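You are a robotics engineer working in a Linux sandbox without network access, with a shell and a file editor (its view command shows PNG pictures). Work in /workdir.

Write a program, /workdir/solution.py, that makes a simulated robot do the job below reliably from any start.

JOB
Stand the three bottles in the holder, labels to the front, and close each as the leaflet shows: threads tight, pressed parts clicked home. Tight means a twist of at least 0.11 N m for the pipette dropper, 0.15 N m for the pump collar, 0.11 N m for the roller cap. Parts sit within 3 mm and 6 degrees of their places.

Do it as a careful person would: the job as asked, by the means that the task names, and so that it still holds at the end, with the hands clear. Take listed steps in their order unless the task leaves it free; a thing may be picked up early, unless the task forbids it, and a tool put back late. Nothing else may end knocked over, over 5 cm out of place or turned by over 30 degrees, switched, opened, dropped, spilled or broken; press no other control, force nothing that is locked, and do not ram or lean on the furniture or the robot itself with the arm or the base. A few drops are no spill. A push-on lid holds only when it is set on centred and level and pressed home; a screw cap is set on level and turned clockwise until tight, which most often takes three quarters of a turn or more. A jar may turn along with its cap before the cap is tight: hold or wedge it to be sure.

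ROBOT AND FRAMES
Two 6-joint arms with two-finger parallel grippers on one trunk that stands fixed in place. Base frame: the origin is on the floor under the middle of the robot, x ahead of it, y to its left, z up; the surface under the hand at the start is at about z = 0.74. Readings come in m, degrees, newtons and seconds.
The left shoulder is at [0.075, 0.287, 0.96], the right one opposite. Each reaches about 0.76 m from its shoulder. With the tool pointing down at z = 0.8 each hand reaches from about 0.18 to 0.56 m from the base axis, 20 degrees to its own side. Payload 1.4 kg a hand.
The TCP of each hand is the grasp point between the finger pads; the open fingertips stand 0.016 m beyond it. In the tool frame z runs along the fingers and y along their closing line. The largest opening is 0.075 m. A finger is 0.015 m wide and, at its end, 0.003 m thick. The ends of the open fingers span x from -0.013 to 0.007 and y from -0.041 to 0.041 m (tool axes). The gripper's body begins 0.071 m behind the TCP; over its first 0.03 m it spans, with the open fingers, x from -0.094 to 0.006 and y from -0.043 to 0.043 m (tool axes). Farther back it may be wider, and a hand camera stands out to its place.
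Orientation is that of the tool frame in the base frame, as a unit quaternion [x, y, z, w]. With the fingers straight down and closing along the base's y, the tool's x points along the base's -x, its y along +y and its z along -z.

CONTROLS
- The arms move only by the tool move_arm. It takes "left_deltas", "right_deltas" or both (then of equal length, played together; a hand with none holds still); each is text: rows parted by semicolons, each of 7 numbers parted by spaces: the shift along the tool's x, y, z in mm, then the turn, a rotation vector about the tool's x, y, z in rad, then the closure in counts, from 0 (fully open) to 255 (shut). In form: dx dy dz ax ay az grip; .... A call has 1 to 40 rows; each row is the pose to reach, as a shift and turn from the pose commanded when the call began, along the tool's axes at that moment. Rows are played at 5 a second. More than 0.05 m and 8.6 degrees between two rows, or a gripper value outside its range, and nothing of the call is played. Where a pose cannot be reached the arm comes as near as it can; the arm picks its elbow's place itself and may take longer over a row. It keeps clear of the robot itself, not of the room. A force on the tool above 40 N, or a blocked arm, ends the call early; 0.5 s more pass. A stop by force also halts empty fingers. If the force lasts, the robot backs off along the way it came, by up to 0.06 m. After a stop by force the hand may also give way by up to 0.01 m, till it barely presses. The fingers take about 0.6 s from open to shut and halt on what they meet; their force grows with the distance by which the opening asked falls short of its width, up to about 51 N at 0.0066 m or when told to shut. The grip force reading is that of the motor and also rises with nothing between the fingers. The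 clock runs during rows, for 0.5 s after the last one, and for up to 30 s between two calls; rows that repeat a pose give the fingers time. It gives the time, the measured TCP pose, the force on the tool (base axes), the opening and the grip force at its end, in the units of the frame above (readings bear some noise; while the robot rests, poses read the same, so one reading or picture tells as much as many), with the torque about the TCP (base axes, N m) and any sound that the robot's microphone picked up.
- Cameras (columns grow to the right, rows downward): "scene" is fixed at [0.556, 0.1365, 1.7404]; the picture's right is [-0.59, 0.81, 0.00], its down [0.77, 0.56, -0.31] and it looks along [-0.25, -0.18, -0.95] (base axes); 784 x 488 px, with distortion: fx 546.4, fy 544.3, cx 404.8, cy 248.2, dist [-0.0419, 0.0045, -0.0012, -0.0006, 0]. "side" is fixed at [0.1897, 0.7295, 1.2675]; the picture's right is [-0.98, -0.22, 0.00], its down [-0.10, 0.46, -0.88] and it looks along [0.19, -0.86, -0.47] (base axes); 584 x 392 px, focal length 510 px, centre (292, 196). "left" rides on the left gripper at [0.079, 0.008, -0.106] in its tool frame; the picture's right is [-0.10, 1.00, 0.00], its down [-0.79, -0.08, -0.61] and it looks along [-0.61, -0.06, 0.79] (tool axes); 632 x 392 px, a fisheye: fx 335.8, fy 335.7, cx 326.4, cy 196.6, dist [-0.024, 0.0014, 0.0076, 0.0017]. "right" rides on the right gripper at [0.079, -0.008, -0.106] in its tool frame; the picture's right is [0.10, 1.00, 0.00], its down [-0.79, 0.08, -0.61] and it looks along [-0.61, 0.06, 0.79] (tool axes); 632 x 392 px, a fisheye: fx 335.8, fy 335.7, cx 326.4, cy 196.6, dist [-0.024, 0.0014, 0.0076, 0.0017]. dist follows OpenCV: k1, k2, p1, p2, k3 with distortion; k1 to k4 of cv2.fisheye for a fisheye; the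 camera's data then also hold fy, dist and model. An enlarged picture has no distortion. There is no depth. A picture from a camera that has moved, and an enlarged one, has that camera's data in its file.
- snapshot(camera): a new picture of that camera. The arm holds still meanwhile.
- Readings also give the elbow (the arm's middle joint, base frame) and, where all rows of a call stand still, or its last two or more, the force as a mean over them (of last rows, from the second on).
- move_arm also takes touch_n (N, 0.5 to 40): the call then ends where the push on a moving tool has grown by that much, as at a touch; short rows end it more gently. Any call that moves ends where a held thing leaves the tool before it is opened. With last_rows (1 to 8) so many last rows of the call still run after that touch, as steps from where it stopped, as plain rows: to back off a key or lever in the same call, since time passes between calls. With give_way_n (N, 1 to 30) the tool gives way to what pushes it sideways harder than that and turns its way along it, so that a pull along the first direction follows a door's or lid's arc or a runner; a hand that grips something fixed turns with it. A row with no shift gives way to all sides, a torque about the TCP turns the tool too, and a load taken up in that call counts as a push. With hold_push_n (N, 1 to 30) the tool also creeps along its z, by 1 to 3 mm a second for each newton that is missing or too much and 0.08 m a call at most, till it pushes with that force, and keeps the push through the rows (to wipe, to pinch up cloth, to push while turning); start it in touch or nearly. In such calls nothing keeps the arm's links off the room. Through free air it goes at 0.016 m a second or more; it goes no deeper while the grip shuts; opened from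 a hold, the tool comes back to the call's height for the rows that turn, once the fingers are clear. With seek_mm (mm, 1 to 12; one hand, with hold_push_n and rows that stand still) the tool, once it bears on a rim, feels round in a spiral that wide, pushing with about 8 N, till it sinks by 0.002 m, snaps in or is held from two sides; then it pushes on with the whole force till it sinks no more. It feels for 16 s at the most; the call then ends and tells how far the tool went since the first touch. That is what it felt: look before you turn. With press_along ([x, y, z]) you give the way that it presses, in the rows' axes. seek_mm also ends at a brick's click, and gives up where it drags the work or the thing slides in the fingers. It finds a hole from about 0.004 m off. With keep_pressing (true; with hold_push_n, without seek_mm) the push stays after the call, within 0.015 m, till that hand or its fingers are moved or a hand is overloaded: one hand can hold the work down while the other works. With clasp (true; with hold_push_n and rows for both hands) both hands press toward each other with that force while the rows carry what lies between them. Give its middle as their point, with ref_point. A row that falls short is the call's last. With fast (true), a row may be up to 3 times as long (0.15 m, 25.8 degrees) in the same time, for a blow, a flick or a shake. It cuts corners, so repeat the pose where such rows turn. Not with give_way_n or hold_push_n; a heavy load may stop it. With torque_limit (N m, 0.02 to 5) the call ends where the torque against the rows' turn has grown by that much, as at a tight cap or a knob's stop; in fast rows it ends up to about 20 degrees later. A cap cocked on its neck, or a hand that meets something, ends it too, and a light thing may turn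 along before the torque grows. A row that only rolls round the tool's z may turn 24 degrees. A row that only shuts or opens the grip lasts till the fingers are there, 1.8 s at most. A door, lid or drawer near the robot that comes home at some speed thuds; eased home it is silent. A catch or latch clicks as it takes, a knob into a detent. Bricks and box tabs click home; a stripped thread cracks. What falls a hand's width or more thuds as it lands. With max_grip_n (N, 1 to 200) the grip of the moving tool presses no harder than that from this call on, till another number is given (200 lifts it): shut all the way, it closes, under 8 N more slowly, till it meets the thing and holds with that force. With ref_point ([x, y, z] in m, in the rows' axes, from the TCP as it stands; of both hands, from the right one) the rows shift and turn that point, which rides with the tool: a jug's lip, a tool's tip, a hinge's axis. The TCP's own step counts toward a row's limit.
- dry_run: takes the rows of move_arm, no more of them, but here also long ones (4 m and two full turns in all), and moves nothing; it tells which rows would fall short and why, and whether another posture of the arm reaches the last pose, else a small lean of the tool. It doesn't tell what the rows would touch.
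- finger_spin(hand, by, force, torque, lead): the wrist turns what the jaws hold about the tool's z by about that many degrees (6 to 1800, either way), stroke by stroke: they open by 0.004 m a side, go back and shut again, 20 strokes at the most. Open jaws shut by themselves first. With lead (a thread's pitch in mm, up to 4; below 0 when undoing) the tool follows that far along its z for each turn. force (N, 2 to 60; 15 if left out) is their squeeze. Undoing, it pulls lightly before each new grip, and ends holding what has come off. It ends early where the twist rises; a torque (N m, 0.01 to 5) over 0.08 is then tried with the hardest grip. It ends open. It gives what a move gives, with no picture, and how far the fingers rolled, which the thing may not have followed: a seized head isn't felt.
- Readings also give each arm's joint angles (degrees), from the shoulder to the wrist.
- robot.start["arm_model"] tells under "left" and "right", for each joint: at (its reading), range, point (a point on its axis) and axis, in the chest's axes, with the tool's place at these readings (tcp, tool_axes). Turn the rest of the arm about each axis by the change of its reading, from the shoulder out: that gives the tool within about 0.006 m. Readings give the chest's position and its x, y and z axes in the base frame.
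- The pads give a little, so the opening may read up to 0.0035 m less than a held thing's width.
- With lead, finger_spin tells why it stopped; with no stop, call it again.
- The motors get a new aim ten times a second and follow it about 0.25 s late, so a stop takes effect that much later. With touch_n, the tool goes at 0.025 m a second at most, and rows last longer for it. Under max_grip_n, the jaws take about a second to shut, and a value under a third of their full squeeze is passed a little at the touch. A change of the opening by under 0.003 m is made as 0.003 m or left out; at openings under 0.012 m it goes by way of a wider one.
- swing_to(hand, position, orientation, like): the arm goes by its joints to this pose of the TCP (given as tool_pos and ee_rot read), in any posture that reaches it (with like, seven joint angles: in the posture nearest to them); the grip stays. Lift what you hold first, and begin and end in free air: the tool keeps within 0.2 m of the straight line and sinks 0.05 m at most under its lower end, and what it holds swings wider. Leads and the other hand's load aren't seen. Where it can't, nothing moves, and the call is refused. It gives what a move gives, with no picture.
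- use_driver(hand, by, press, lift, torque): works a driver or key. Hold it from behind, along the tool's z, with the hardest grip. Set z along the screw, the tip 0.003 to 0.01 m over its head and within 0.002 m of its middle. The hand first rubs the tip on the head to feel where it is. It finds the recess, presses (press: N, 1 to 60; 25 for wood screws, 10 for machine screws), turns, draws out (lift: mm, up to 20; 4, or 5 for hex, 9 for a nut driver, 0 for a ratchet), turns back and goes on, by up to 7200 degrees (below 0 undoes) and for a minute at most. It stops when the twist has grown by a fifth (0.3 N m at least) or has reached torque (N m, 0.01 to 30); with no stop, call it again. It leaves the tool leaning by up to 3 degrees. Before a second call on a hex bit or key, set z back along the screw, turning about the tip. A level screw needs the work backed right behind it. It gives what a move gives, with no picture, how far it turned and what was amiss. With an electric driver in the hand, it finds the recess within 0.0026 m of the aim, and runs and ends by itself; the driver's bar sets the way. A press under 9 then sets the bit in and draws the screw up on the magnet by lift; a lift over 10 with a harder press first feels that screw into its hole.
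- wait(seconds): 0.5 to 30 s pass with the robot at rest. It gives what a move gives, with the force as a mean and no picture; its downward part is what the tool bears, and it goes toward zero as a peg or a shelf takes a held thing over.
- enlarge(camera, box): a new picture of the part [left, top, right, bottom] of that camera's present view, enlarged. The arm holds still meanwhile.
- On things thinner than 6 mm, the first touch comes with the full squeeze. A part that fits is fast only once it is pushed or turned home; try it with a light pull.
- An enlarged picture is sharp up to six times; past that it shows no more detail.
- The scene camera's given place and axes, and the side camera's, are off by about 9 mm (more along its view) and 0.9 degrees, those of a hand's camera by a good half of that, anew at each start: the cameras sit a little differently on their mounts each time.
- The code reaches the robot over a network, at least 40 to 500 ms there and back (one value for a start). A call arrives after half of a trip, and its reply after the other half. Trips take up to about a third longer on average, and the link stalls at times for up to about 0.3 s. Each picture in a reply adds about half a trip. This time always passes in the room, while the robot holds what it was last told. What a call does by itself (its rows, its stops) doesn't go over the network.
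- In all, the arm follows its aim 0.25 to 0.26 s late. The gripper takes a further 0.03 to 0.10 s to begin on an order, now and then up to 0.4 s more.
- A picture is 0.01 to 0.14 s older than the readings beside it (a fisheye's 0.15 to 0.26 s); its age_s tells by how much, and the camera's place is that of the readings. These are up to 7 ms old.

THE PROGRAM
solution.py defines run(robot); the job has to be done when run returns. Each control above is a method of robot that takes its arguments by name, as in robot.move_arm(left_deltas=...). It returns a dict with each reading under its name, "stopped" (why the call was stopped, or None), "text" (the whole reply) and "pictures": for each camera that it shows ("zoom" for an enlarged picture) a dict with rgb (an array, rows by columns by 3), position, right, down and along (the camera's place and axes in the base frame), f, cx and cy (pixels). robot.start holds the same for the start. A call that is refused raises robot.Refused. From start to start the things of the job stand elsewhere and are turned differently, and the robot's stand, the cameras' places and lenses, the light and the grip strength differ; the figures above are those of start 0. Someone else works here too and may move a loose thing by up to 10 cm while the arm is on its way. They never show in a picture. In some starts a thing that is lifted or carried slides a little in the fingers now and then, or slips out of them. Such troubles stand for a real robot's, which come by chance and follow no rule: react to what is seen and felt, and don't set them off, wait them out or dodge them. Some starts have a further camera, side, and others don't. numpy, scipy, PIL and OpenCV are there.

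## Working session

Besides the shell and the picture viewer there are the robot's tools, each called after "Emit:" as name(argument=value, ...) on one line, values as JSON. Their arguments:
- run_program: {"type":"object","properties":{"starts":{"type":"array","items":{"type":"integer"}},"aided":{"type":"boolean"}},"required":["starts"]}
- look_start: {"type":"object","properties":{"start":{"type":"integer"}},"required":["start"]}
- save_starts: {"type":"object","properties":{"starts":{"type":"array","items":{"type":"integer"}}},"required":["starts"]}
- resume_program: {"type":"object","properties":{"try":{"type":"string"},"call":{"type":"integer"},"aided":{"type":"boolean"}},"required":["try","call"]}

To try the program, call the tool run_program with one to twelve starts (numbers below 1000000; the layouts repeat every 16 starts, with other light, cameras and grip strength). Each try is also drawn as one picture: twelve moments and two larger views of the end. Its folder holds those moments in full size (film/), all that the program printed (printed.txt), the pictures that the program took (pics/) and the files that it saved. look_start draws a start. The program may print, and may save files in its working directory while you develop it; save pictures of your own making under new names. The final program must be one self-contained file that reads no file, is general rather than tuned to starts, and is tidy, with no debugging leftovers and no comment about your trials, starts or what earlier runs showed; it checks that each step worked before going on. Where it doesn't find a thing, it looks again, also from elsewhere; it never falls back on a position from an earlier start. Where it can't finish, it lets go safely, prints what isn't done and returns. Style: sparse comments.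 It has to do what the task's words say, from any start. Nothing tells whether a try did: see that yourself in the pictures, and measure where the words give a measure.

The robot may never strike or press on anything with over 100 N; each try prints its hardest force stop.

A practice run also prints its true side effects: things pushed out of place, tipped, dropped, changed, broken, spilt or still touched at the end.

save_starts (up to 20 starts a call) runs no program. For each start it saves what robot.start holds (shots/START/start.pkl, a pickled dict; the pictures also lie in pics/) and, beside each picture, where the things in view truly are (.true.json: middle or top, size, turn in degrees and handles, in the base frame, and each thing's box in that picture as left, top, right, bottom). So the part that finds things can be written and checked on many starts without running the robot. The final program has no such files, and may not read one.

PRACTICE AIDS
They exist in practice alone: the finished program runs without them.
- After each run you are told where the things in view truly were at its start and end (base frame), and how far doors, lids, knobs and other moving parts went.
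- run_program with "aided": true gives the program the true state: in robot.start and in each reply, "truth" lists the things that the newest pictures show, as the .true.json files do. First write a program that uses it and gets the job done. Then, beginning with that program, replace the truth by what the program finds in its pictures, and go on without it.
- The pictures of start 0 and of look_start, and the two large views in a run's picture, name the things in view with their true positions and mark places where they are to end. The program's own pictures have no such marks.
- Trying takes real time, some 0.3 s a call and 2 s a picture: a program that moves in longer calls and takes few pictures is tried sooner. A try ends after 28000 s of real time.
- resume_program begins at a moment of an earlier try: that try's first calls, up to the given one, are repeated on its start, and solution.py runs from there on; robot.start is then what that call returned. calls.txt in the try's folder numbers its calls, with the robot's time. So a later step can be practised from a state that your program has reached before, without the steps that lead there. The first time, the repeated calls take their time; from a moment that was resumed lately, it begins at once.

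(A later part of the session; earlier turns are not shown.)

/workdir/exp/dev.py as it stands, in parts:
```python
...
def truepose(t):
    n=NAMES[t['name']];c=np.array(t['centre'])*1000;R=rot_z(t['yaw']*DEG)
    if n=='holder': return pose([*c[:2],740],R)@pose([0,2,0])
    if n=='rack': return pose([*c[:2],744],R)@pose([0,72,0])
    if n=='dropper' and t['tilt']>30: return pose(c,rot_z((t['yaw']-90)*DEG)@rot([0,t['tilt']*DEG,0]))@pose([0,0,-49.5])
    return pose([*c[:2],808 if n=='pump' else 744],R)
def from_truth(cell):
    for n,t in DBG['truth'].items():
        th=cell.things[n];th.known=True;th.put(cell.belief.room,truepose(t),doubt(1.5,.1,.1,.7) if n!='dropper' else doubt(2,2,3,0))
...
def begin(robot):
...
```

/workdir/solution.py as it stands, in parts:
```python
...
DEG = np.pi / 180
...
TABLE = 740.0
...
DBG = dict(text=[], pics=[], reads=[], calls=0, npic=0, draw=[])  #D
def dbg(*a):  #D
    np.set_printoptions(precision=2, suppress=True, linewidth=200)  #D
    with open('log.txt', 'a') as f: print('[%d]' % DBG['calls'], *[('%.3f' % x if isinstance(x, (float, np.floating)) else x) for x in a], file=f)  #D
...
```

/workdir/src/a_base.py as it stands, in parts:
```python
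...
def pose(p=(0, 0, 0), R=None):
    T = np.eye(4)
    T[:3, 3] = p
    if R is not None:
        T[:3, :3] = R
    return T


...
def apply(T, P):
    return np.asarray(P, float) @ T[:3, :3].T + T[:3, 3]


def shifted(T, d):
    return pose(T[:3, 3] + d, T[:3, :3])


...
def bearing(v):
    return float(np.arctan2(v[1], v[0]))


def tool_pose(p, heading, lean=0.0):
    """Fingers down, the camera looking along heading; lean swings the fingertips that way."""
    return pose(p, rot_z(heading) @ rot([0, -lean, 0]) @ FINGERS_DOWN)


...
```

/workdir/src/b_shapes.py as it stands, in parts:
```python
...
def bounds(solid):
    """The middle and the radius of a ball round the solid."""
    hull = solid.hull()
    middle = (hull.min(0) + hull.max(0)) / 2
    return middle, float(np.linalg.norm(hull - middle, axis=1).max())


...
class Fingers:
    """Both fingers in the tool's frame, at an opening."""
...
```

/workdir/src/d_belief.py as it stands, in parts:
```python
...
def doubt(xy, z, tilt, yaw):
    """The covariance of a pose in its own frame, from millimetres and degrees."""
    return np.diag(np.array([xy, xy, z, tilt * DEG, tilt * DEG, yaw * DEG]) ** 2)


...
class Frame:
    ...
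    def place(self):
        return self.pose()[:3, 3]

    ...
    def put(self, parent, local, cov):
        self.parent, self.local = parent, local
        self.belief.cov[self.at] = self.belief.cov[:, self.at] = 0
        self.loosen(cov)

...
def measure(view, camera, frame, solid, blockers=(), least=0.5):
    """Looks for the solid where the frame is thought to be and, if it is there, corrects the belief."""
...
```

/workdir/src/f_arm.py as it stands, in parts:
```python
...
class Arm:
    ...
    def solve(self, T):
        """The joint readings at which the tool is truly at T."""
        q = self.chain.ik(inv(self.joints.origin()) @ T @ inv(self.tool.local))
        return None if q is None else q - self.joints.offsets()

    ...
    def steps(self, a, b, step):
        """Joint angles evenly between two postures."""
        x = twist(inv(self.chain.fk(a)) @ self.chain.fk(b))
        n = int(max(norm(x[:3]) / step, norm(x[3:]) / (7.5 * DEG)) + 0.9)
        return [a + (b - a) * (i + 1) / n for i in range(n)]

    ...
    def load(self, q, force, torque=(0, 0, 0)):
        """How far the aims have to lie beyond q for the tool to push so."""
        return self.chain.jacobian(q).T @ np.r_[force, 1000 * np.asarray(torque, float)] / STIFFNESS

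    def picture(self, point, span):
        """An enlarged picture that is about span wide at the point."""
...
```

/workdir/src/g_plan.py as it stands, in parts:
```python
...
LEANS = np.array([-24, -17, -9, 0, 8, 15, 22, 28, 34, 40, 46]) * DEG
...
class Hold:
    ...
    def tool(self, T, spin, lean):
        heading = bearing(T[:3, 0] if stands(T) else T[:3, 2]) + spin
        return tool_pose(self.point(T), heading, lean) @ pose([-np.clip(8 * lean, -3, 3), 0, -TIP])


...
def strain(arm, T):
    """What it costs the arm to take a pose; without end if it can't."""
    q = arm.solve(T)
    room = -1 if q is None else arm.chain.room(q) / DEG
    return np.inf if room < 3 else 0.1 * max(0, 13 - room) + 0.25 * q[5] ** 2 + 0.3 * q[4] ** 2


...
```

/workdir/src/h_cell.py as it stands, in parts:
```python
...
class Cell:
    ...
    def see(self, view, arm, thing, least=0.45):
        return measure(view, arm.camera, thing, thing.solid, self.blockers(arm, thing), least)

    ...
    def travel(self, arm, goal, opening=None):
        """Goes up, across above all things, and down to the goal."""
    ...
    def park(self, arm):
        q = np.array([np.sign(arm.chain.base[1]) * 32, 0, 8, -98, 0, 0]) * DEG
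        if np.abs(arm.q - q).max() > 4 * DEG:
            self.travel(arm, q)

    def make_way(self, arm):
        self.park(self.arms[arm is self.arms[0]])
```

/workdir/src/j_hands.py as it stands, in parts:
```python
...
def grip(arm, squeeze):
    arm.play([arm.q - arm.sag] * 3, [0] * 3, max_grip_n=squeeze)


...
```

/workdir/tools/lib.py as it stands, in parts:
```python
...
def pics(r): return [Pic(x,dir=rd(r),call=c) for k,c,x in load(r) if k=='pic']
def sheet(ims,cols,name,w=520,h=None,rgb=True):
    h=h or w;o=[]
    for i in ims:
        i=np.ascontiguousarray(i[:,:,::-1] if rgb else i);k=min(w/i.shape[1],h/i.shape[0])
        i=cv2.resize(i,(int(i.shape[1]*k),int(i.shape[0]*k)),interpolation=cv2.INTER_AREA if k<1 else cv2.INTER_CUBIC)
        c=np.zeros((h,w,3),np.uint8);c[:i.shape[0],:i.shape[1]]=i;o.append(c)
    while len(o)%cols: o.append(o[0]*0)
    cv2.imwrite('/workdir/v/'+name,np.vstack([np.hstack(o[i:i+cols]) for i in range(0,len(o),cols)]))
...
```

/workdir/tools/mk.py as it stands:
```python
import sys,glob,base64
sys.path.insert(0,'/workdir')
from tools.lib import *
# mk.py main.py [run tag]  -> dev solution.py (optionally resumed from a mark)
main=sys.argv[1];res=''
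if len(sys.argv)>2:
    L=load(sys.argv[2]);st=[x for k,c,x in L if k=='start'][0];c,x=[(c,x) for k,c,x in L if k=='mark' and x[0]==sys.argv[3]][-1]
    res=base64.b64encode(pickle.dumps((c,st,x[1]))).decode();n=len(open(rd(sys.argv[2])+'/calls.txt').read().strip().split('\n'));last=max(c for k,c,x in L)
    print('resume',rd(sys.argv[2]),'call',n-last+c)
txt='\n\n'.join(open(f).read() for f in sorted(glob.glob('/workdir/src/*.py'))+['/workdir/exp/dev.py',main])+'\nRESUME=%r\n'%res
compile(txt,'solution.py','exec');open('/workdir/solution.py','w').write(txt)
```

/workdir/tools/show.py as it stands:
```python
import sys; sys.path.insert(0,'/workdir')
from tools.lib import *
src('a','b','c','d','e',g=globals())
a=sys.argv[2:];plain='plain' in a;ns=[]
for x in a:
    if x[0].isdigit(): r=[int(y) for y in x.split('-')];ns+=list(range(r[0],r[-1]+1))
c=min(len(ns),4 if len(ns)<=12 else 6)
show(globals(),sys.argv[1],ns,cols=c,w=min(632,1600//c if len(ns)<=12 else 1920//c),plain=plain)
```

```bash
cd /workdir
cat > exp/m2.py <<'E'
def lookout(arm, target, turn=0.0):
    options = []
    for lean in LEANS[3:8]:
        T = tool_pose([0, 0, 0], bearing(target - arm.chain.base) + turn, lean)
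        T = shifted(T, target - apply(T, arm.mount[:3, 3] + 380 * np.array([-0.24, 0, 0.97])))
        options.append((strain(arm, T) + (lean / (15 * DEG)) ** 2, len(options), T))
    return arm.solve(min(options)[2])
def go(c):
    from_truth(c);DBG['keep']=True
    L,R=c.arms;seen=set()
    for arm in c.arms:
        c.park(arm)
        view = arm.picture(apply(arm.tool.pose(), [0, 0, -15]), 200)
        measure(view, arm.camera, arm.tool, Fingers(arm.width))
    for arm,x,y in((L,480,-40),(L,500,180),(R,480,-90),(R,450,-360)):
        c.make_way(arm);p=np.array([x,y,TABLE]);c.travel(arm,lookout(arm,p))
        view=arm.picture(p,380);from_truth2(c)
        for n in('holder','rack'): c.see(view,arm,c.things[n])
        if abs(y)>100:
            for n,t in c.things.items():
                if t.known and n not in('holder','rack') and t.place()[1]*y>0 and n not in('green bottle','blue bottle'):
                    dbg('zoom',n);arm.picture(apply(t.pose(),bounds(t.solid)[0]),150 if n=='dropper' else 110)
def from_truth2(cell):
    for n,t in DBG['truth'].items():
        th=cell.things[n]
        if not th.known: th.known=True;th.put(cell.belief.room,truepose(t),doubt(1.5,.1,.1,.7))
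def run(robot):
    c=begin(robot)
    steps(c,('survey',lambda:go(c)))
E
python3 tools/mk.py exp/m2.py
```

```text
(no output)
```

Emit:
run_program(starts=[15], aided=true)

```text
start 15: the program ran to its end; ended at 30 s after 24 calls; force stops 0; side effects: none; picture: runs/016_start15/film.png
truly, at the start (base frame, m): capping holder middle [0.513, 0.033, 0.758], turned -66.0 degrees; dropper show bottle middle [0.577, 0.238, 0.781], turned -96.0 degrees; spray show bottle middle [0.515, 0.328, 0.781], turned -96.0 degrees; roller show bottle middle [0.59, 0.321, 0.781], turned -96.0 degrees; spray pump middle [0.538, -0.257, 0.789], turned -90.0 degrees; neck wiper middle [0.476, -0.166, 0.751], turned -71.0 degrees; pipette dropper middle [0.481, -0.142, 0.761], turned 31.0 degrees; pump collar middle [0.471, -0.271, 0.751], turned -90.0 degrees; spray button middle [0.398, -0.22, 0.751], turned -90.0 degrees; spray cover middle [0.448, 0.335, 0.767], turned -96.0 degrees; roller ball middle [0.471, -0.221, 0.755], turned -90.0 degrees; roller cap middle [0.462, 0.249, 0.759], turned -96.0 degrees; closure tray middle [0.466, -0.221, 0.774], turned -90.0 degrees
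truly, at the end (base frame, m): capping holder middle [0.513, 0.033, 0.758], turned -66.0 degrees; dropper show bottle middle [0.577, 0.238, 0.781], turned -96.0 degrees; spray show bottle middle [0.515, 0.328, 0.781], turned -96.0 degrees; roller show bottle middle [0.59, 0.321, 0.781], turned -96.0 degrees; spray pump middle [0.538, -0.257, 0.789], turned -90.0 degrees; neck wiper middle [0.476, -0.166, 0.751], turned -71.0 degrees; pipette dropper middle [0.481, -0.142, 0.761], turned 31.0 degrees; pump collar middle [0.471, -0.271, 0.751], turned -90.0 degrees; spray button middle [0.398, -0.22, 0.751], turned -90.0 degrees; spray cover middle [0.448, 0.335, 0.767], turned -96.0 degrees; roller ball middle [0.471, -0.221, 0.755], turned -90.0 degrees; roller cap middle [0.462, 0.249, 0.759], turned -96.0 degrees; closure tray middle [0.466, -0.221, 0.774], turned -90.0 degrees
```

```bash
cd /workdir && cat runs/016_start15/log.txt | cut -c1-170 && python3 tools/show.py 16 1-15 plain
```

```text
[0] ===== survey t=0 real 0
[3]  pic 1 f 337
[3]   fit fingers ok sup 0.86 n 124 surprise 1.1 [-1.39 -3.81 -2.95  0.12 -0.28  0.19] size 0.00%
[6]  pic 2 f 337
[6]   fit fingers ok sup 0.87 n 124 surprise 1.6 [-2.44 -5.95  0.71  0.44 -0.05  0.73] size 0.00%
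[8]  pic 3 f 538
[8]   fit holder ok sup 0.72 n 489 surprise 1.9 [-15.27   6.17  -5.15  -0.06   2.53  -0.94] size 0.00%
[8]   fit rack ok sup 0.81 n 189 surprise 1.9 [ 1.69 -1.66  2.69 -0.14 -0.17  0.13] size 0.00%
[10]  pic 4 f 539
[10]   fit holder ok sup 0.77 n 466 surprise 3.3 [ 7.32  4.81 -0.02  0.59 -0.24 -0.15] size -0.08%
[10] zoom brown bottle
[11]  pic 5 f 1820
[11] zoom cover
[12]  pic 6 f 1332
[12] zoom cap
[13]  pic 7 f 1666
[16]  pic 8 f 539
[16]   fit holder ok sup 0.76 n 466 surprise 3.2 [-23.61  12.79  17.84   3.15   2.55  -0.02] size -0.24%
[16]   fit rack ok sup 0.93 n 164 surprise 2.2 [-1.56  1.13 -3.14  0.19  0.28  0.08] size 0.55%
[18]  pic 9 f 543
[18]   fit rack ok sup 0.92 n 202 surprise 3.1 [ 7.4   3.68  3.66  0.81 -0.24  0.05] size 0.32%
[18] zoom wiper
[19]  pic 10 f 1426
[19] zoom dropper
[20]  pic 11 f 1185
[20] zoom pump
[21]  pic 12 f 1827
[21] zoom collar
[22]  pic 13 f 1766
[22] zoom button
[23]  pic 14 f 1449
[23] zoom ball
[24]  pic 15 f 1622
[24] ===== end t=28 real 56
```

View /workdir/v/a.jpg

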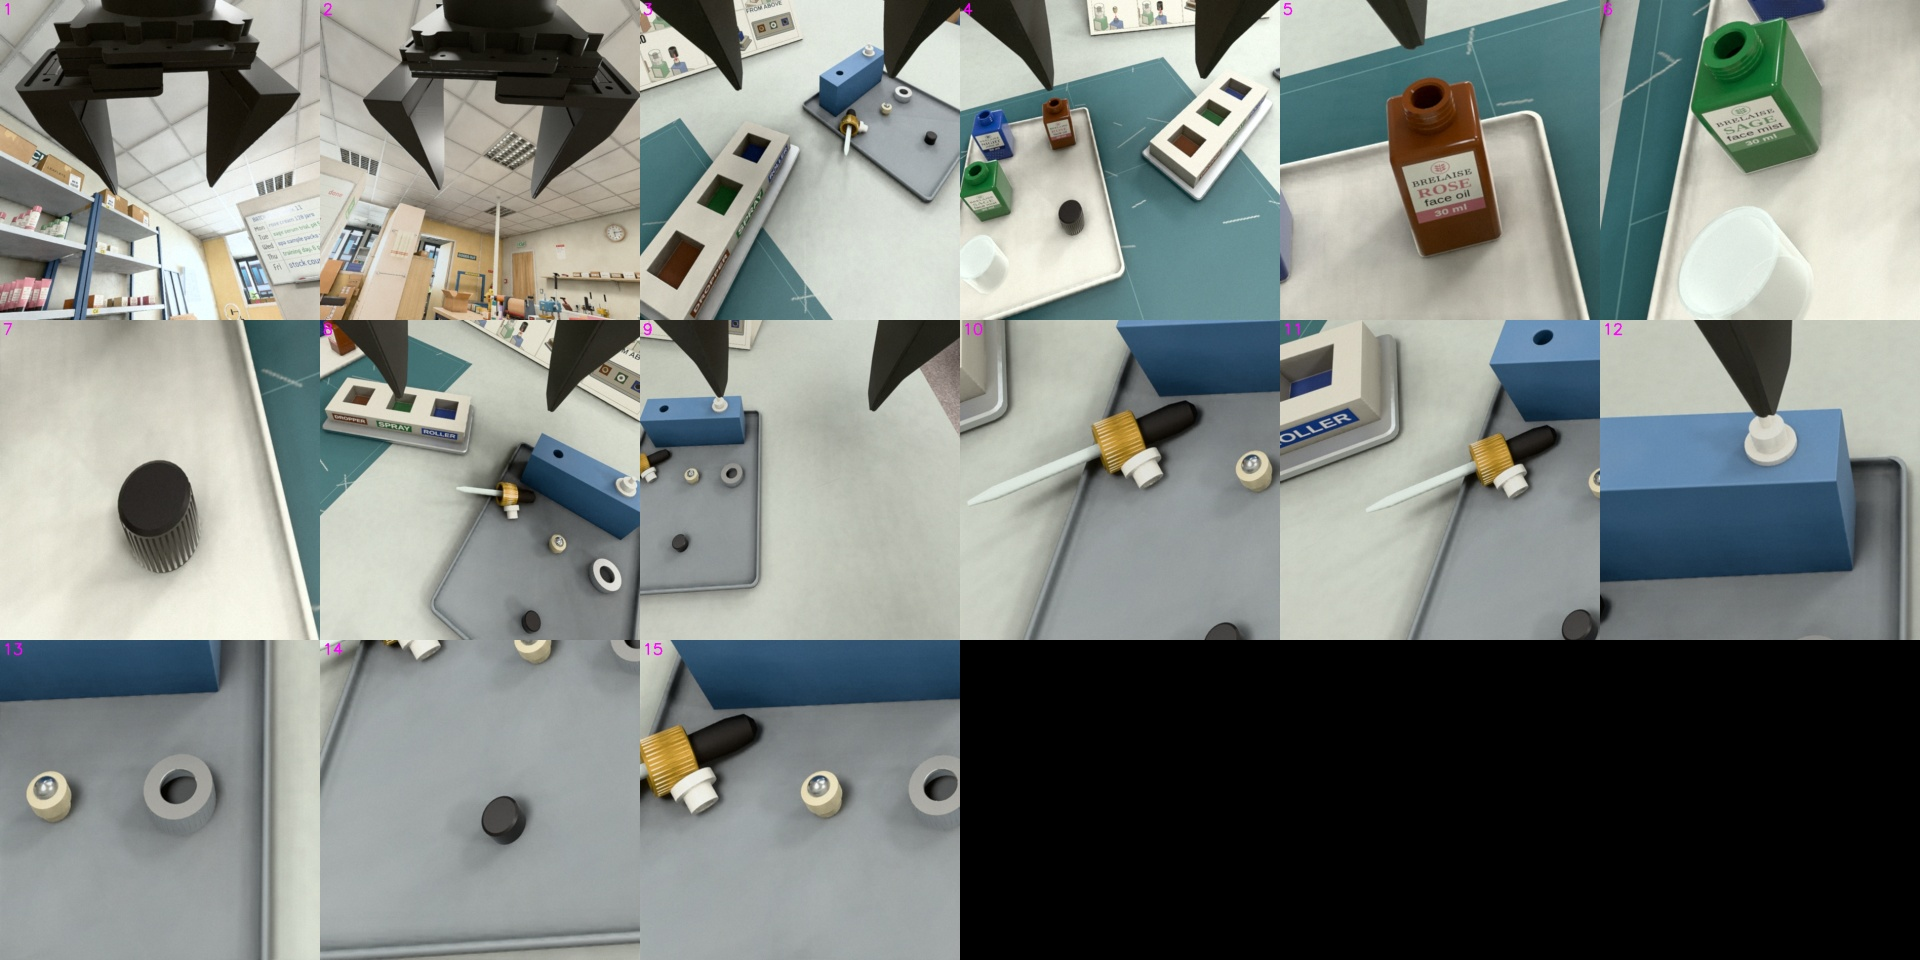

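Emit:
run_program(starts=[0,3,20,5,23,8,28,9,26], aided=true)

```text
start 0: the program ran to its end; ended at 29 s after 24 calls; force stops 0; side effects: none; picture: runs/017_start0/film.png
truly, at the start (base frame, m): capping holder middle [0.39, -0.1, 0.758], turned -134.0 degrees; dropper show bottle middle [0.471, 0.17, 0.781], turned -86.0 degrees; spray show bottle middle [0.395, 0.249, 0.781], turned -86.0 degrees; roller show bottle middle [0.47, 0.254, 0.781], turned -86.0 degrees; spray pump middle [0.442, -0.356, 0.789], turned -90.0 degrees; neck wiper middle [0.375, -0.271, 0.75], turned -91.0 degrees; pipette dropper middle [0.362, -0.264, 0.756], turned -162.0 degrees; pump collar middle [0.375, -0.37, 0.751], turned -90.0 degrees; spray button middle [0.302, -0.32, 0.751], turned -90.0 degrees; spray cover middle [0.328, 0.244, 0.767], turned -86.0 degrees; roller ball middle [0.375, -0.32, 0.755], turned -90.0 degrees; roller cap middle [0.356, 0.162, 0.759], turned -86.0 degrees; closure tray middle [0.37, -0.32, 0.774], turned -90.0 degrees; show bottle tray middle [0.403, 0.207, 0.745], turned -86.0 degrees; show bottle leaflet middle [0.673, -0.16, 0.873], turned -98.0 degrees
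truly, at the end (base frame, m): capping holder middle [0.39, -0.1, 0.758], turned -134.0 degrees; dropper show bottle middle [0.471, 0.17, 0.781], turned -86.0 degrees; spray show bottle middle [0.395, 0.249, 0.781], turned -86.0 degrees; roller show bottle middle [0.47, 0.254, 0.781], turned -86.0 degrees; spray pump middle [0.442, -0.356, 0.789], turned -90.0 degrees; neck wiper middle [0.375, -0.271, 0.75], turned -91.0 degrees; pipette dropper middle [0.362, -0.264, 0.756], turned -162.0 degrees; pump collar middle [0.375, -0.37, 0.751], turned -90.0 degrees; spray button middle [0.302, -0.32, 0.751], turned -90.0 degrees; spray cover middle [0.328, 0.244, 0.767], turned -86.0 degrees; roller ball middle [0.375, -0.32, 0.755], turned -90.0 degrees; roller cap middle [0.356, 0.162, 0.759], turned -86.0 degrees; closure tray middle [0.37, -0.32, 0.774], turned -90.0 degrees; show bottle leaflet middle [0.673, -0.16, 0.873], turned -98.0 degrees

start 3: the program ran to its end; ended at 36 s after 24 calls; force stops 0; side effects: none; picture: runs/017_start3/film.png
truly, at the start (base frame, m): capping holder middle [0.493, -0.075, 0.758], turned -154.0 degrees; dropper show bottle middle [0.609, 0.079, 0.781], turned -88.0 degrees; spray show bottle middle [0.536, 0.16, 0.781], turned -88.0 degrees; roller show bottle middle [0.611, 0.163, 0.781], turned -88.0 degrees; spray pump middle [0.605, -0.407, 0.789], turned -88.0 degrees; neck wiper middle [0.535, -0.323, 0.75], turned -88.0 degrees; pipette dropper middle [0.605, -0.28, 0.754], turned 151.0 degrees; pump collar middle [0.538, -0.423, 0.751], turned -88.0 degrees; spray button middle [0.464, -0.375, 0.751], turned -88.0 degrees; spray cover middle [0.469, 0.158, 0.767], turned -88.0 degrees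; roller ball middle [0.537, -0.373, 0.755], turned -88.0 degrees; roller cap middle [0.494, 0.075, 0.759], turned -88.0 degrees; show bottle tray middle [0.543, 0.119, 0.745], turned -88.0 degrees; closure tray middle [0.532, -0.373, 0.774], turned -88.0 degrees
truly, at the end (base frame, m): capping holder middle [0.493, -0.075, 0.758], turned -154.0 degrees; dropper show bottle middle [0.609, 0.079, 0.781], turned -88.0 degrees; spray show bottle middle [0.536, 0.16, 0.781], turned -88.0 degrees; roller show bottle middle [0.611, 0.163, 0.781], turned -88.0 degrees; spray pump middle [0.605, -0.407, 0.789], turned -88.0 degrees; neck wiper middle [0.535, -0.323, 0.75], turned -88.0 degrees; pipette dropper middle [0.605, -0.28, 0.754], turned 151.0 degrees; pump collar middle [0.538, -0.423, 0.751], turned -88.0 degrees; spray button middle [0.464, -0.375, 0.751], turned -88.0 degrees; spray cover middle [0.469, 0.158, 0.767], turned -88.0 degrees; roller ball middle [0.537, -0.373, 0.755], turned -88.0 degrees; roller cap middle [0.494, 0.075, 0.759], turned -88.0 degrees; closure tray middle [0.532, -0.373, 0.774], turned -88.0 degrees

start 20: the program ran to its end; ended at 31 s after 24 calls; force stops 0; side effects: none; picture: runs/017_start20/film.png
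truly, at the start (base frame, m): capping holder middle [0.544, -0.163, 0.758], turned -22.0 degrees; dropper show bottle middle [0.587, 0.021, 0.781], turned -126.0 degrees; spray show bottle middle [0.579, 0.13, 0.781], turned -126.0 degrees; roller show bottle middle [0.64, 0.086, 0.781], turned -126.0 degrees; spray pump middle [0.602, -0.401, 0.789], turned -85.0 degrees; neck wiper middle [0.528, -0.322, 0.75], turned -85.0 degrees; pipette dropper middle [0.487, -0.451, 0.757], turned 82.0 degrees; pump collar middle [0.537, -0.421, 0.751], turned -85.0 degrees; spray button middle [0.46, -0.378, 0.751], turned -85.0 degrees; spray cover middle [0.525, 0.169, 0.767], turned -126.0 degrees; roller ball middle [0.532, -0.371, 0.755], turned -85.0 degrees; roller cap middle [0.494, 0.088, 0.759], turned -126.0 degrees; closure tray middle [0.527, -0.372, 0.774], turned -85.0 degrees
truly, at the end (base frame, m): capping holder middle [0.544, -0.163, 0.758], turned -22.0 degrees; dropper show bottle middle [0.587, 0.021, 0.781], turned -126.0 degrees; spray show bottle middle [0.579, 0.13, 0.781], turned -126.0 degrees; roller show bottle middle [0.64, 0.086, 0.781], turned -126.0 degrees; spray pump middle [0.602, -0.401, 0.789], turned -85.0 degrees; neck wiper middle [0.528, -0.322, 0.75], turned -85.0 degrees; pipette dropper middle [0.487, -0.451, 0.757], turned 82.0 degrees; pump collar middle [0.537, -0.421, 0.751], turned -85.0 degrees; spray button middle [0.46, -0.378, 0.751], turned -85.0 degrees; spray cover middle [0.525, 0.169, 0.767], turned -126.0 degrees; roller ball middle [0.532, -0.371, 0.755], turned -85.0 degrees; roller cap middle [0.494, 0.088, 0.759], turned -126.0 degrees; closure tray middle [0.527, -0.372, 0.774], turned -85.0 degrees

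start 5: the program ran to its end; ended at 32 s after 24 calls; force stops 0; side effects: none; picture: runs/017_start5/film.png
truly, at the start (base frame, m): capping holder middle [0.441, -0.154, 0.758], turned 21.0 degrees; dropper show bottle middle [0.527, 0.104, 0.781], turned -76.0 degrees; spray show bottle middle [0.439, 0.169, 0.781], turned -76.0 degrees; roller show bottle middle [0.512, 0.187, 0.781], turned -76.0 degrees; spray pump middle [0.492, -0.384, 0.789], turned -88.0 degrees; neck wiper middle [0.422, -0.3, 0.75], turned -88.0 degrees; pipette dropper middle [0.337, -0.38, 0.756], turned 74.0 degrees; pump collar middle [0.426, -0.4, 0.751], turned -88.0 degrees; spray button middle [0.351, -0.353, 0.751], turned -88.0 degrees; spray cover middle [0.374, 0.153, 0.767], turned -76.0 degrees; roller ball middle [0.424, -0.35, 0.755], turned -88.0 degrees; roller cap middle [0.415, 0.077, 0.759], turned -76.0 degrees; closure tray middle [0.419, -0.35, 0.774], turned -88.0 degrees; face cloth middle [0.596, 0.366, 0.758], its own corners [[0.694, 0.454, 0.756], [0.505, 0.455, 0.747], [0.496, 0.303, 0.747], [0.694, 0.276, 0.751]], 39% lying open; face cloth tray middle [0.595, 0.365, 0.76], turned -90.0 degrees; show bottle tray middle [0.454, 0.13, 0.745], turned -76.0 degrees
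truly, at the end (base frame, m): capping holder middle [0.441, -0.154, 0.758], turned 21.0 degrees; dropper show bottle middle [0.527, 0.104, 0.781], turned -76.0 degrees; spray show bottle middle [0.439, 0.169, 0.781], turned -76.0 degrees; roller show bottle middle [0.512, 0.187, 0.781], turned -76.0 degrees; spray pump middle [0.492, -0.384, 0.789], turned -88.0 degrees; neck wiper middle [0.422, -0.3, 0.75], turned -88.0 degrees; pipette dropper middle [0.337, -0.38, 0.756], turned 74.0 degrees; pump collar middle [0.426, -0.4, 0.751], turned -88.0 degrees; spray button middle [0.351, -0.353, 0.751], turned -88.0 degrees; spray cover middle [0.374, 0.153, 0.767], turned -76.0 degrees; roller ball middle [0.424, -0.35, 0.755], turned -88.0 degrees; roller cap middle [0.415, 0.077, 0.759], turned -76.0 degrees; closure tray middle [0.419, -0.35, 0.774], turned -88.0 degrees; show bottle leaflet middle [0.729, -0.144, 0.873], turned -87.0 degrees

start 23: the program ran to its end; ended at 40 s after 24 calls; force stops 0; side effects: none; picture: runs/017_start23/film.png
truly, at the start (base frame, m): capping holder middle [0.461, -0.114, 0.758], turned -36.0 degrees; dropper show bottle middle [0.533, 0.044, 0.781], turned -92.0 degrees; spray show bottle middle [0.466, 0.13, 0.781], turned -92.0 degrees; roller show bottle middle [0.541, 0.127, 0.781], turned -92.0 degrees; spray pump middle [0.485, -0.381, 0.789], turned -91.0 degrees; neck wiper middle [0.42, -0.293, 0.75], turned -91.0 degrees; pipette dropper middle [0.345, -0.366, 0.756], turned 34.0 degrees; pump collar middle [0.418, -0.393, 0.751], turned -91.0 degrees; spray button middle [0.35, -0.34, 0.752], turned -91.0 degrees; spray cover middle [0.399, 0.132, 0.767], turned -92.0 degrees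; roller ball middle [0.419, -0.343, 0.755], turned -91.0 degrees; roller cap middle [0.418, 0.047, 0.759], turned -92.0 degrees; show bottle tray middle [0.47, 0.088, 0.745], turned -92.0 degrees; closure tray middle [0.414, -0.343, 0.774], turned -91.0 degrees; face cloth middle [0.596, 0.366, 0.758], its own corners [[0.694, 0.454, 0.756], [0.505, 0.455, 0.747], [0.496, 0.303, 0.747], [0.694, 0.276, 0.751]], 39% lying open; face cloth tray middle [0.595, 0.365, 0.76], turned -90.0 degrees
truly, at the end (base frame, m): capping holder middle [0.461, -0.114, 0.758], turned -36.0 degrees; dropper show bottle middle [0.533, 0.044, 0.781], turned -92.0 degrees; spray show bottle middle [0.466, 0.13, 0.781], turned -92.0 degrees; roller show bottle middle [0.541, 0.127, 0.781], turned -92.0 degrees; spray pump middle [0.485, -0.381, 0.789], turned -91.0 degrees; neck wiper middle [0.42, -0.293, 0.75], turned -91.0 degrees; pipette dropper middle [0.345, -0.366, 0.756], turned 34.0 degrees; pump collar middle [0.418, -0.393, 0.751], turned -91.0 degrees; spray button middle [0.35, -0.34, 0.752], turned -91.0 degrees; spray cover middle [0.399, 0.132, 0.767], turned -92.0 degrees; roller ball middle [0.419, -0.343, 0.755], turned -91.0 degrees; roller cap middle [0.418, 0.047, 0.759], turned -92.0 degrees; closure tray middle [0.414, -0.343, 0.774], turned -91.0 degrees

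start 8: the program ran to its end; ended at 31 s after 24 calls; force stops 0; side effects: none; picture: runs/017_start8/film.png
truly, at the start (base frame, m): capping holder middle [0.392, 0.003, 0.758], turned -97.0 degrees; dropper show bottle middle [0.485, 0.188, 0.781], turned -105.0 degrees; spray show bottle middle [0.438, 0.287, 0.781], turned -105.0 degrees; roller show bottle middle [0.511, 0.268, 0.781], turned -105.0 degrees; spray pump middle [0.481, -0.295, 0.789], turned -91.0 degrees; neck wiper middle [0.415, -0.208, 0.75], turned -91.0 degrees; pipette dropper middle [0.483, -0.184, 0.764], turned 162.0 degrees; pump collar middle [0.414, -0.308, 0.751], turned -91.0 degrees; spray button middle [0.342, -0.257, 0.751], turned -91.0 degrees; spray cover middle [0.373, 0.304, 0.767], turned -105.0 degrees; roller ball middle [0.415, -0.258, 0.755], turned -91.0 degrees; roller cap middle [0.373, 0.217, 0.759], turned -105.0 degrees; closure tray middle [0.41, -0.258, 0.774], turned -91.0 degrees; show bottle tray middle [0.432, 0.245, 0.745], turned -105.0 degrees
truly, at the end (base frame, m): capping holder middle [0.392, 0.003, 0.758], turned -97.0 degrees; dropper show bottle middle [0.485, 0.188, 0.781], turned -105.0 degrees; spray show bottle middle [0.438, 0.287, 0.781], turned -105.0 degrees; roller show bottle middle [0.511, 0.268, 0.781], turned -105.0 degrees; spray pump middle [0.481, -0.295, 0.789], turned -91.0 degrees; neck wiper middle [0.415, -0.208, 0.75], turned -91.0 degrees; pipette dropper middle [0.483, -0.184, 0.764], turned 162.0 degrees; pump collar middle [0.414, -0.308, 0.751], turned -91.0 degrees; spray button middle [0.342, -0.257, 0.751], turned -91.0 degrees; spray cover middle [0.373, 0.304, 0.767], turned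 -105.0 degrees; roller ball middle [0.415, -0.258, 0.755], turned -91.0 degrees; roller cap middle [0.373, 0.217, 0.759], turned -105.0 degrees; closure tray middle [0.41, -0.258, 0.774], turned -91.0 degrees

start 28: the program ran to its end; ended at 31 s after 24 calls; force stops 0; side effects: none; picture: runs/017_start28/film.png
truly, at the start (base frame, m): capping holder middle [0.499, 0.06, 0.758], turned -11.0 degrees; dropper show bottle middle [0.604, 0.236, 0.781], turned -88.0 degrees; spray show bottle middle [0.53, 0.317, 0.781], turned -88.0 degrees; roller show bottle middle [0.605, 0.32, 0.781], turned -88.0 degrees; spray pump middle [0.582, -0.255, 0.789], turned -100.0 degrees; neck wiper middle [0.531, -0.158, 0.75], turned -100.0 degrees; pipette dropper middle [0.524, -0.269, 0.761], turned 15.0 degrees; pump collar middle [0.513, -0.257, 0.751], turned -100.0 degrees; spray button middle [0.45, -0.195, 0.751], turned -100.0 degrees; spray cover middle [0.463, 0.314, 0.767], turned -88.0 degrees; roller ball middle [0.522, -0.208, 0.755], turned -100.0 degrees; roller cap middle [0.489, 0.231, 0.759], turned -88.0 degrees; show bottle tray middle [0.537, 0.275, 0.745], turned -88.0 degrees; closure tray middle [0.517, -0.207, 0.774], turned -100.0 degrees
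truly, at the end (base frame, m): capping holder middle [0.499, 0.06, 0.758], turned -11.0 degrees; dropper show bottle middle [0.604, 0.236, 0.781], turned -88.0 degrees; spray show bottle middle [0.53, 0.317, 0.781], turned -88.0 degrees; roller show bottle middle [0.605, 0.32, 0.781], turned -88.0 degrees; spray pump middle [0.582, -0.255, 0.789], turned -100.0 degrees; neck wiper middle [0.531, -0.158, 0.75], turned -100.0 degrees; pipette dropper middle [0.524, -0.269, 0.761], turned 15.0 degrees; pump collar middle [0.513, -0.257, 0.751], turned -100.0 degrees; spray button middle [0.45, -0.195, 0.751], turned -100.0 degrees; spray cover middle [0.463, 0.314, 0.767], turned -88.0 degrees; roller ball middle [0.522, -0.208, 0.755], turned -100.0 degrees; roller cap middle [0.489, 0.231, 0.759], turned -88.0 degrees; closure tray middle [0.517, -0.207, 0.774], turned -100.0 degrees

start 9: the program ran to its end; ended at 29 s after 24 calls; force stops 0; side effects: none; picture: runs/017_start9/film.png
truly, at the start (base frame, m): capping holder middle [0.469, -0.193, 0.758], turned 124.0 degrees; dropper show bottle middle [0.517, 0.06, 0.781], turned -88.0 degrees; spray show bottle middle [0.444, 0.142, 0.781], turned -88.0 degrees; roller show bottle middle [0.519, 0.144, 0.781], turned -88.0 degrees; spray pump middle [0.486, -0.453, 0.789], turned -93.0 degrees; neck wiper middle [0.423, -0.363, 0.75], turned -93.0 degrees; pipette dropper middle [0.358, -0.434, 0.756], turned -3.0 degrees; pump collar middle [0.418, -0.463, 0.751], turned -93.0 degrees; spray button middle [0.348, -0.409, 0.751], turned -93.0 degrees; spray cover middle [0.377, 0.139, 0.767], turned -88.0 degrees; roller ball middle [0.421, -0.413, 0.755], turned -93.0 degrees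; roller cap middle [0.402, 0.056, 0.759], turned -88.0 degrees; closure tray middle [0.416, -0.413, 0.774], turned -93.0 degrees; face cloth middle [0.596, 0.316, 0.758], its own corners [[0.694, 0.404, 0.756], [0.505, 0.405, 0.747], [0.496, 0.253, 0.747], [0.694, 0.226, 0.751]], 39% lying open; face cloth tray middle [0.595, 0.315, 0.76], turned -90.0 degrees; show bottle leaflet middle [0.689, -0.291, 0.873], turned -90.0 degrees
truly, at the end (base frame, m): capping holder middle [0.469, -0.193, 0.758], turned 124.0 degrees; dropper show bottle middle [0.517, 0.06, 0.781], turned -88.0 degrees; spray show bottle middle [0.444, 0.142, 0.781], turned -88.0 degrees; roller show bottle middle [0.519, 0.144, 0.781], turned -88.0 degrees; spray pump middle [0.486, -0.453, 0.789], turned -93.0 degrees; neck wiper middle [0.423, -0.363, 0.75], turned -93.0 degrees; pipette dropper middle [0.358, -0.434, 0.756], turned -3.0 degrees; pump collar middle [0.418, -0.463, 0.751], turned -93.0 degrees; spray button middle [0.348, -0.409, 0.751], turned -93.0 degrees; spray cover middle [0.377, 0.139, 0.767], turned -88.0 degrees; roller ball middle [0.421, -0.413, 0.755], turned -93.0 degrees; roller cap middle [0.402, 0.056, 0.759], turned -88.0 degrees; closure tray middle [0.416, -0.413, 0.774], turned -93.0 degrees; show bottle leaflet middle [0.689, -0.291, 0.873], turned -90.0 degrees

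start 26: the program ran to its end; ended at 34 s after 24 calls; force stops 0; side effects: none; picture: runs/017_start26/film.png
truly, at the start (base frame, m): capping holder middle [0.478, -0.116, 0.758], turned -64.0 degrees; dropper show bottle middle [0.557, 0.09, 0.781], turned -100.0 degrees; spray show bottle middle [0.503, 0.184, 0.781], turned -100.0 degrees; roller show bottle middle [0.577, 0.172, 0.781], turned -100.0 degrees; spray pump middle [0.545, -0.405, 0.789], turned -88.0 degrees; neck wiper middle [0.475, -0.322, 0.75], turned -88.0 degrees; pipette dropper middle [0.414, -0.499, 0.753], turned -96.0 degrees; pump collar middle [0.479, -0.422, 0.751], turned -88.0 degrees; spray button middle [0.404, -0.375, 0.751], turned -88.0 degrees; spray cover middle [0.437, 0.196, 0.767], turned -100.0 degrees; roller ball middle [0.477, -0.372, 0.755], turned -88.0 degrees; roller cap middle [0.444, 0.109, 0.759], turned -100.0 degrees; closure tray middle [0.472, -0.372, 0.774], turned -88.0 degrees; face cloth middle [0.646, 0.366, 0.758], its own corners [[0.744, 0.454, 0.756], [0.555, 0.455, 0.747], [0.546, 0.303, 0.747], [0.744, 0.276, 0.751]], 39% lying open; show bottle tray middle [0.501, 0.142, 0.745], turned -100.0 degrees; face cloth tray middle [0.645, 0.365, 0.76], turned -90.0 degrees
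truly, at the end (base frame, m): capping holder middle [0.478, -0.116, 0.758], turned -64.0 degrees; dropper show bottle middle [0.557, 0.09, 0.781], turned -100.0 degrees; spray show bottle middle [0.503, 0.184, 0.781], turned -100.0 degrees; roller show bottle middle [0.577, 0.172, 0.781], turned -100.0 degrees; spray pump middle [0.545, -0.405, 0.789], turned -88.0 degrees; neck wiper middle [0.475, -0.322, 0.75], turned -88.0 degrees; pipette dropper middle [0.414, -0.499, 0.753], turned -96.0 degrees; pump collar middle [0.479, -0.422, 0.751], turned -88.0 degrees; spray button middle [0.404, -0.375, 0.751], turned -88.0 degrees; spray cover middle [0.437, 0.196, 0.767], turned -100.0 degrees; roller ball middle [0.477, -0.372, 0.755], turned -88.0 degrees; roller cap middle [0.444, 0.109, 0.759], turned -100.0 degrees; closure tray middle [0.472, -0.372, 0.774], turned -88.0 degrees
```

```bash
cd /workdir && grep -c NO runs/017_*/log.txt; grep real runs/017_*/log.txt | grep end | cut -c1-80; python3 - <<'E'
import sys; sys.path.insert(0,'/workdir')
from tools.lib import *
ims=[]
for r in ('17.0','17.3','17.20','17.5','17.23','17.8','17.28','17.9','17.26'):
    P={p['n']:p for p in pics(r)}
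    for n in (4,9): ims.append(P[n]['rgb'][::-1,::-1])
sheet(ims,6,'a.jpg',320)
E
grep -h '"show bottle leaflet"' -m1 shots/0/pics/000_scene.true.json | python3 -c "
import sys,json
print([t for t in json.load(sys.stdin)['things'] if 'leaflet' in t['name'] or 'cloth' in t['name']])"
```

```text
runs/017_start0/log.txt:0
runs/017_start20/log.txt:0
runs/017_start23/log.txt:0
runs/017_start26/log.txt:1
runs/017_start28/log.txt:0
runs/017_start3/log.txt:1
runs/017_start5/log.txt:1
runs/017_start8/log.txt:0
runs/017_start9/log.txt:1
runs/017_start0/log.txt:[24] ===== end t=28 real 67
runs/017_start20/log.txt:[24] ===== end t=29 real 68
runs/017_start23/log.txt:[24] ===== end t=36 real 80
runs/017_start26/log.txt:[24] ===== end t=31 real 72
runs/017_start28/log.txt:[24] ===== end t=29 real 68
runs/017_start3/log.txt:[24] ===== end t=33 real 79
runs/017_start5/log.txt:[24] ===== end t=30 real 65
runs/017_start8/log.txt:[24] ===== end t=29 real 68
runs/017_start9/log.txt:[24] ===== end t=28 real 66
[{'name': 'show bottle leaflet', 'centre': [0.673, -0.16, 0.873], 'size': [0.42, 0.193, 0.265], 'yaw': -98.0, 'tilt': 0, 'foot_top_z': [0.74, 1.005], 'box': [48, 255, 352, 506]}]
```

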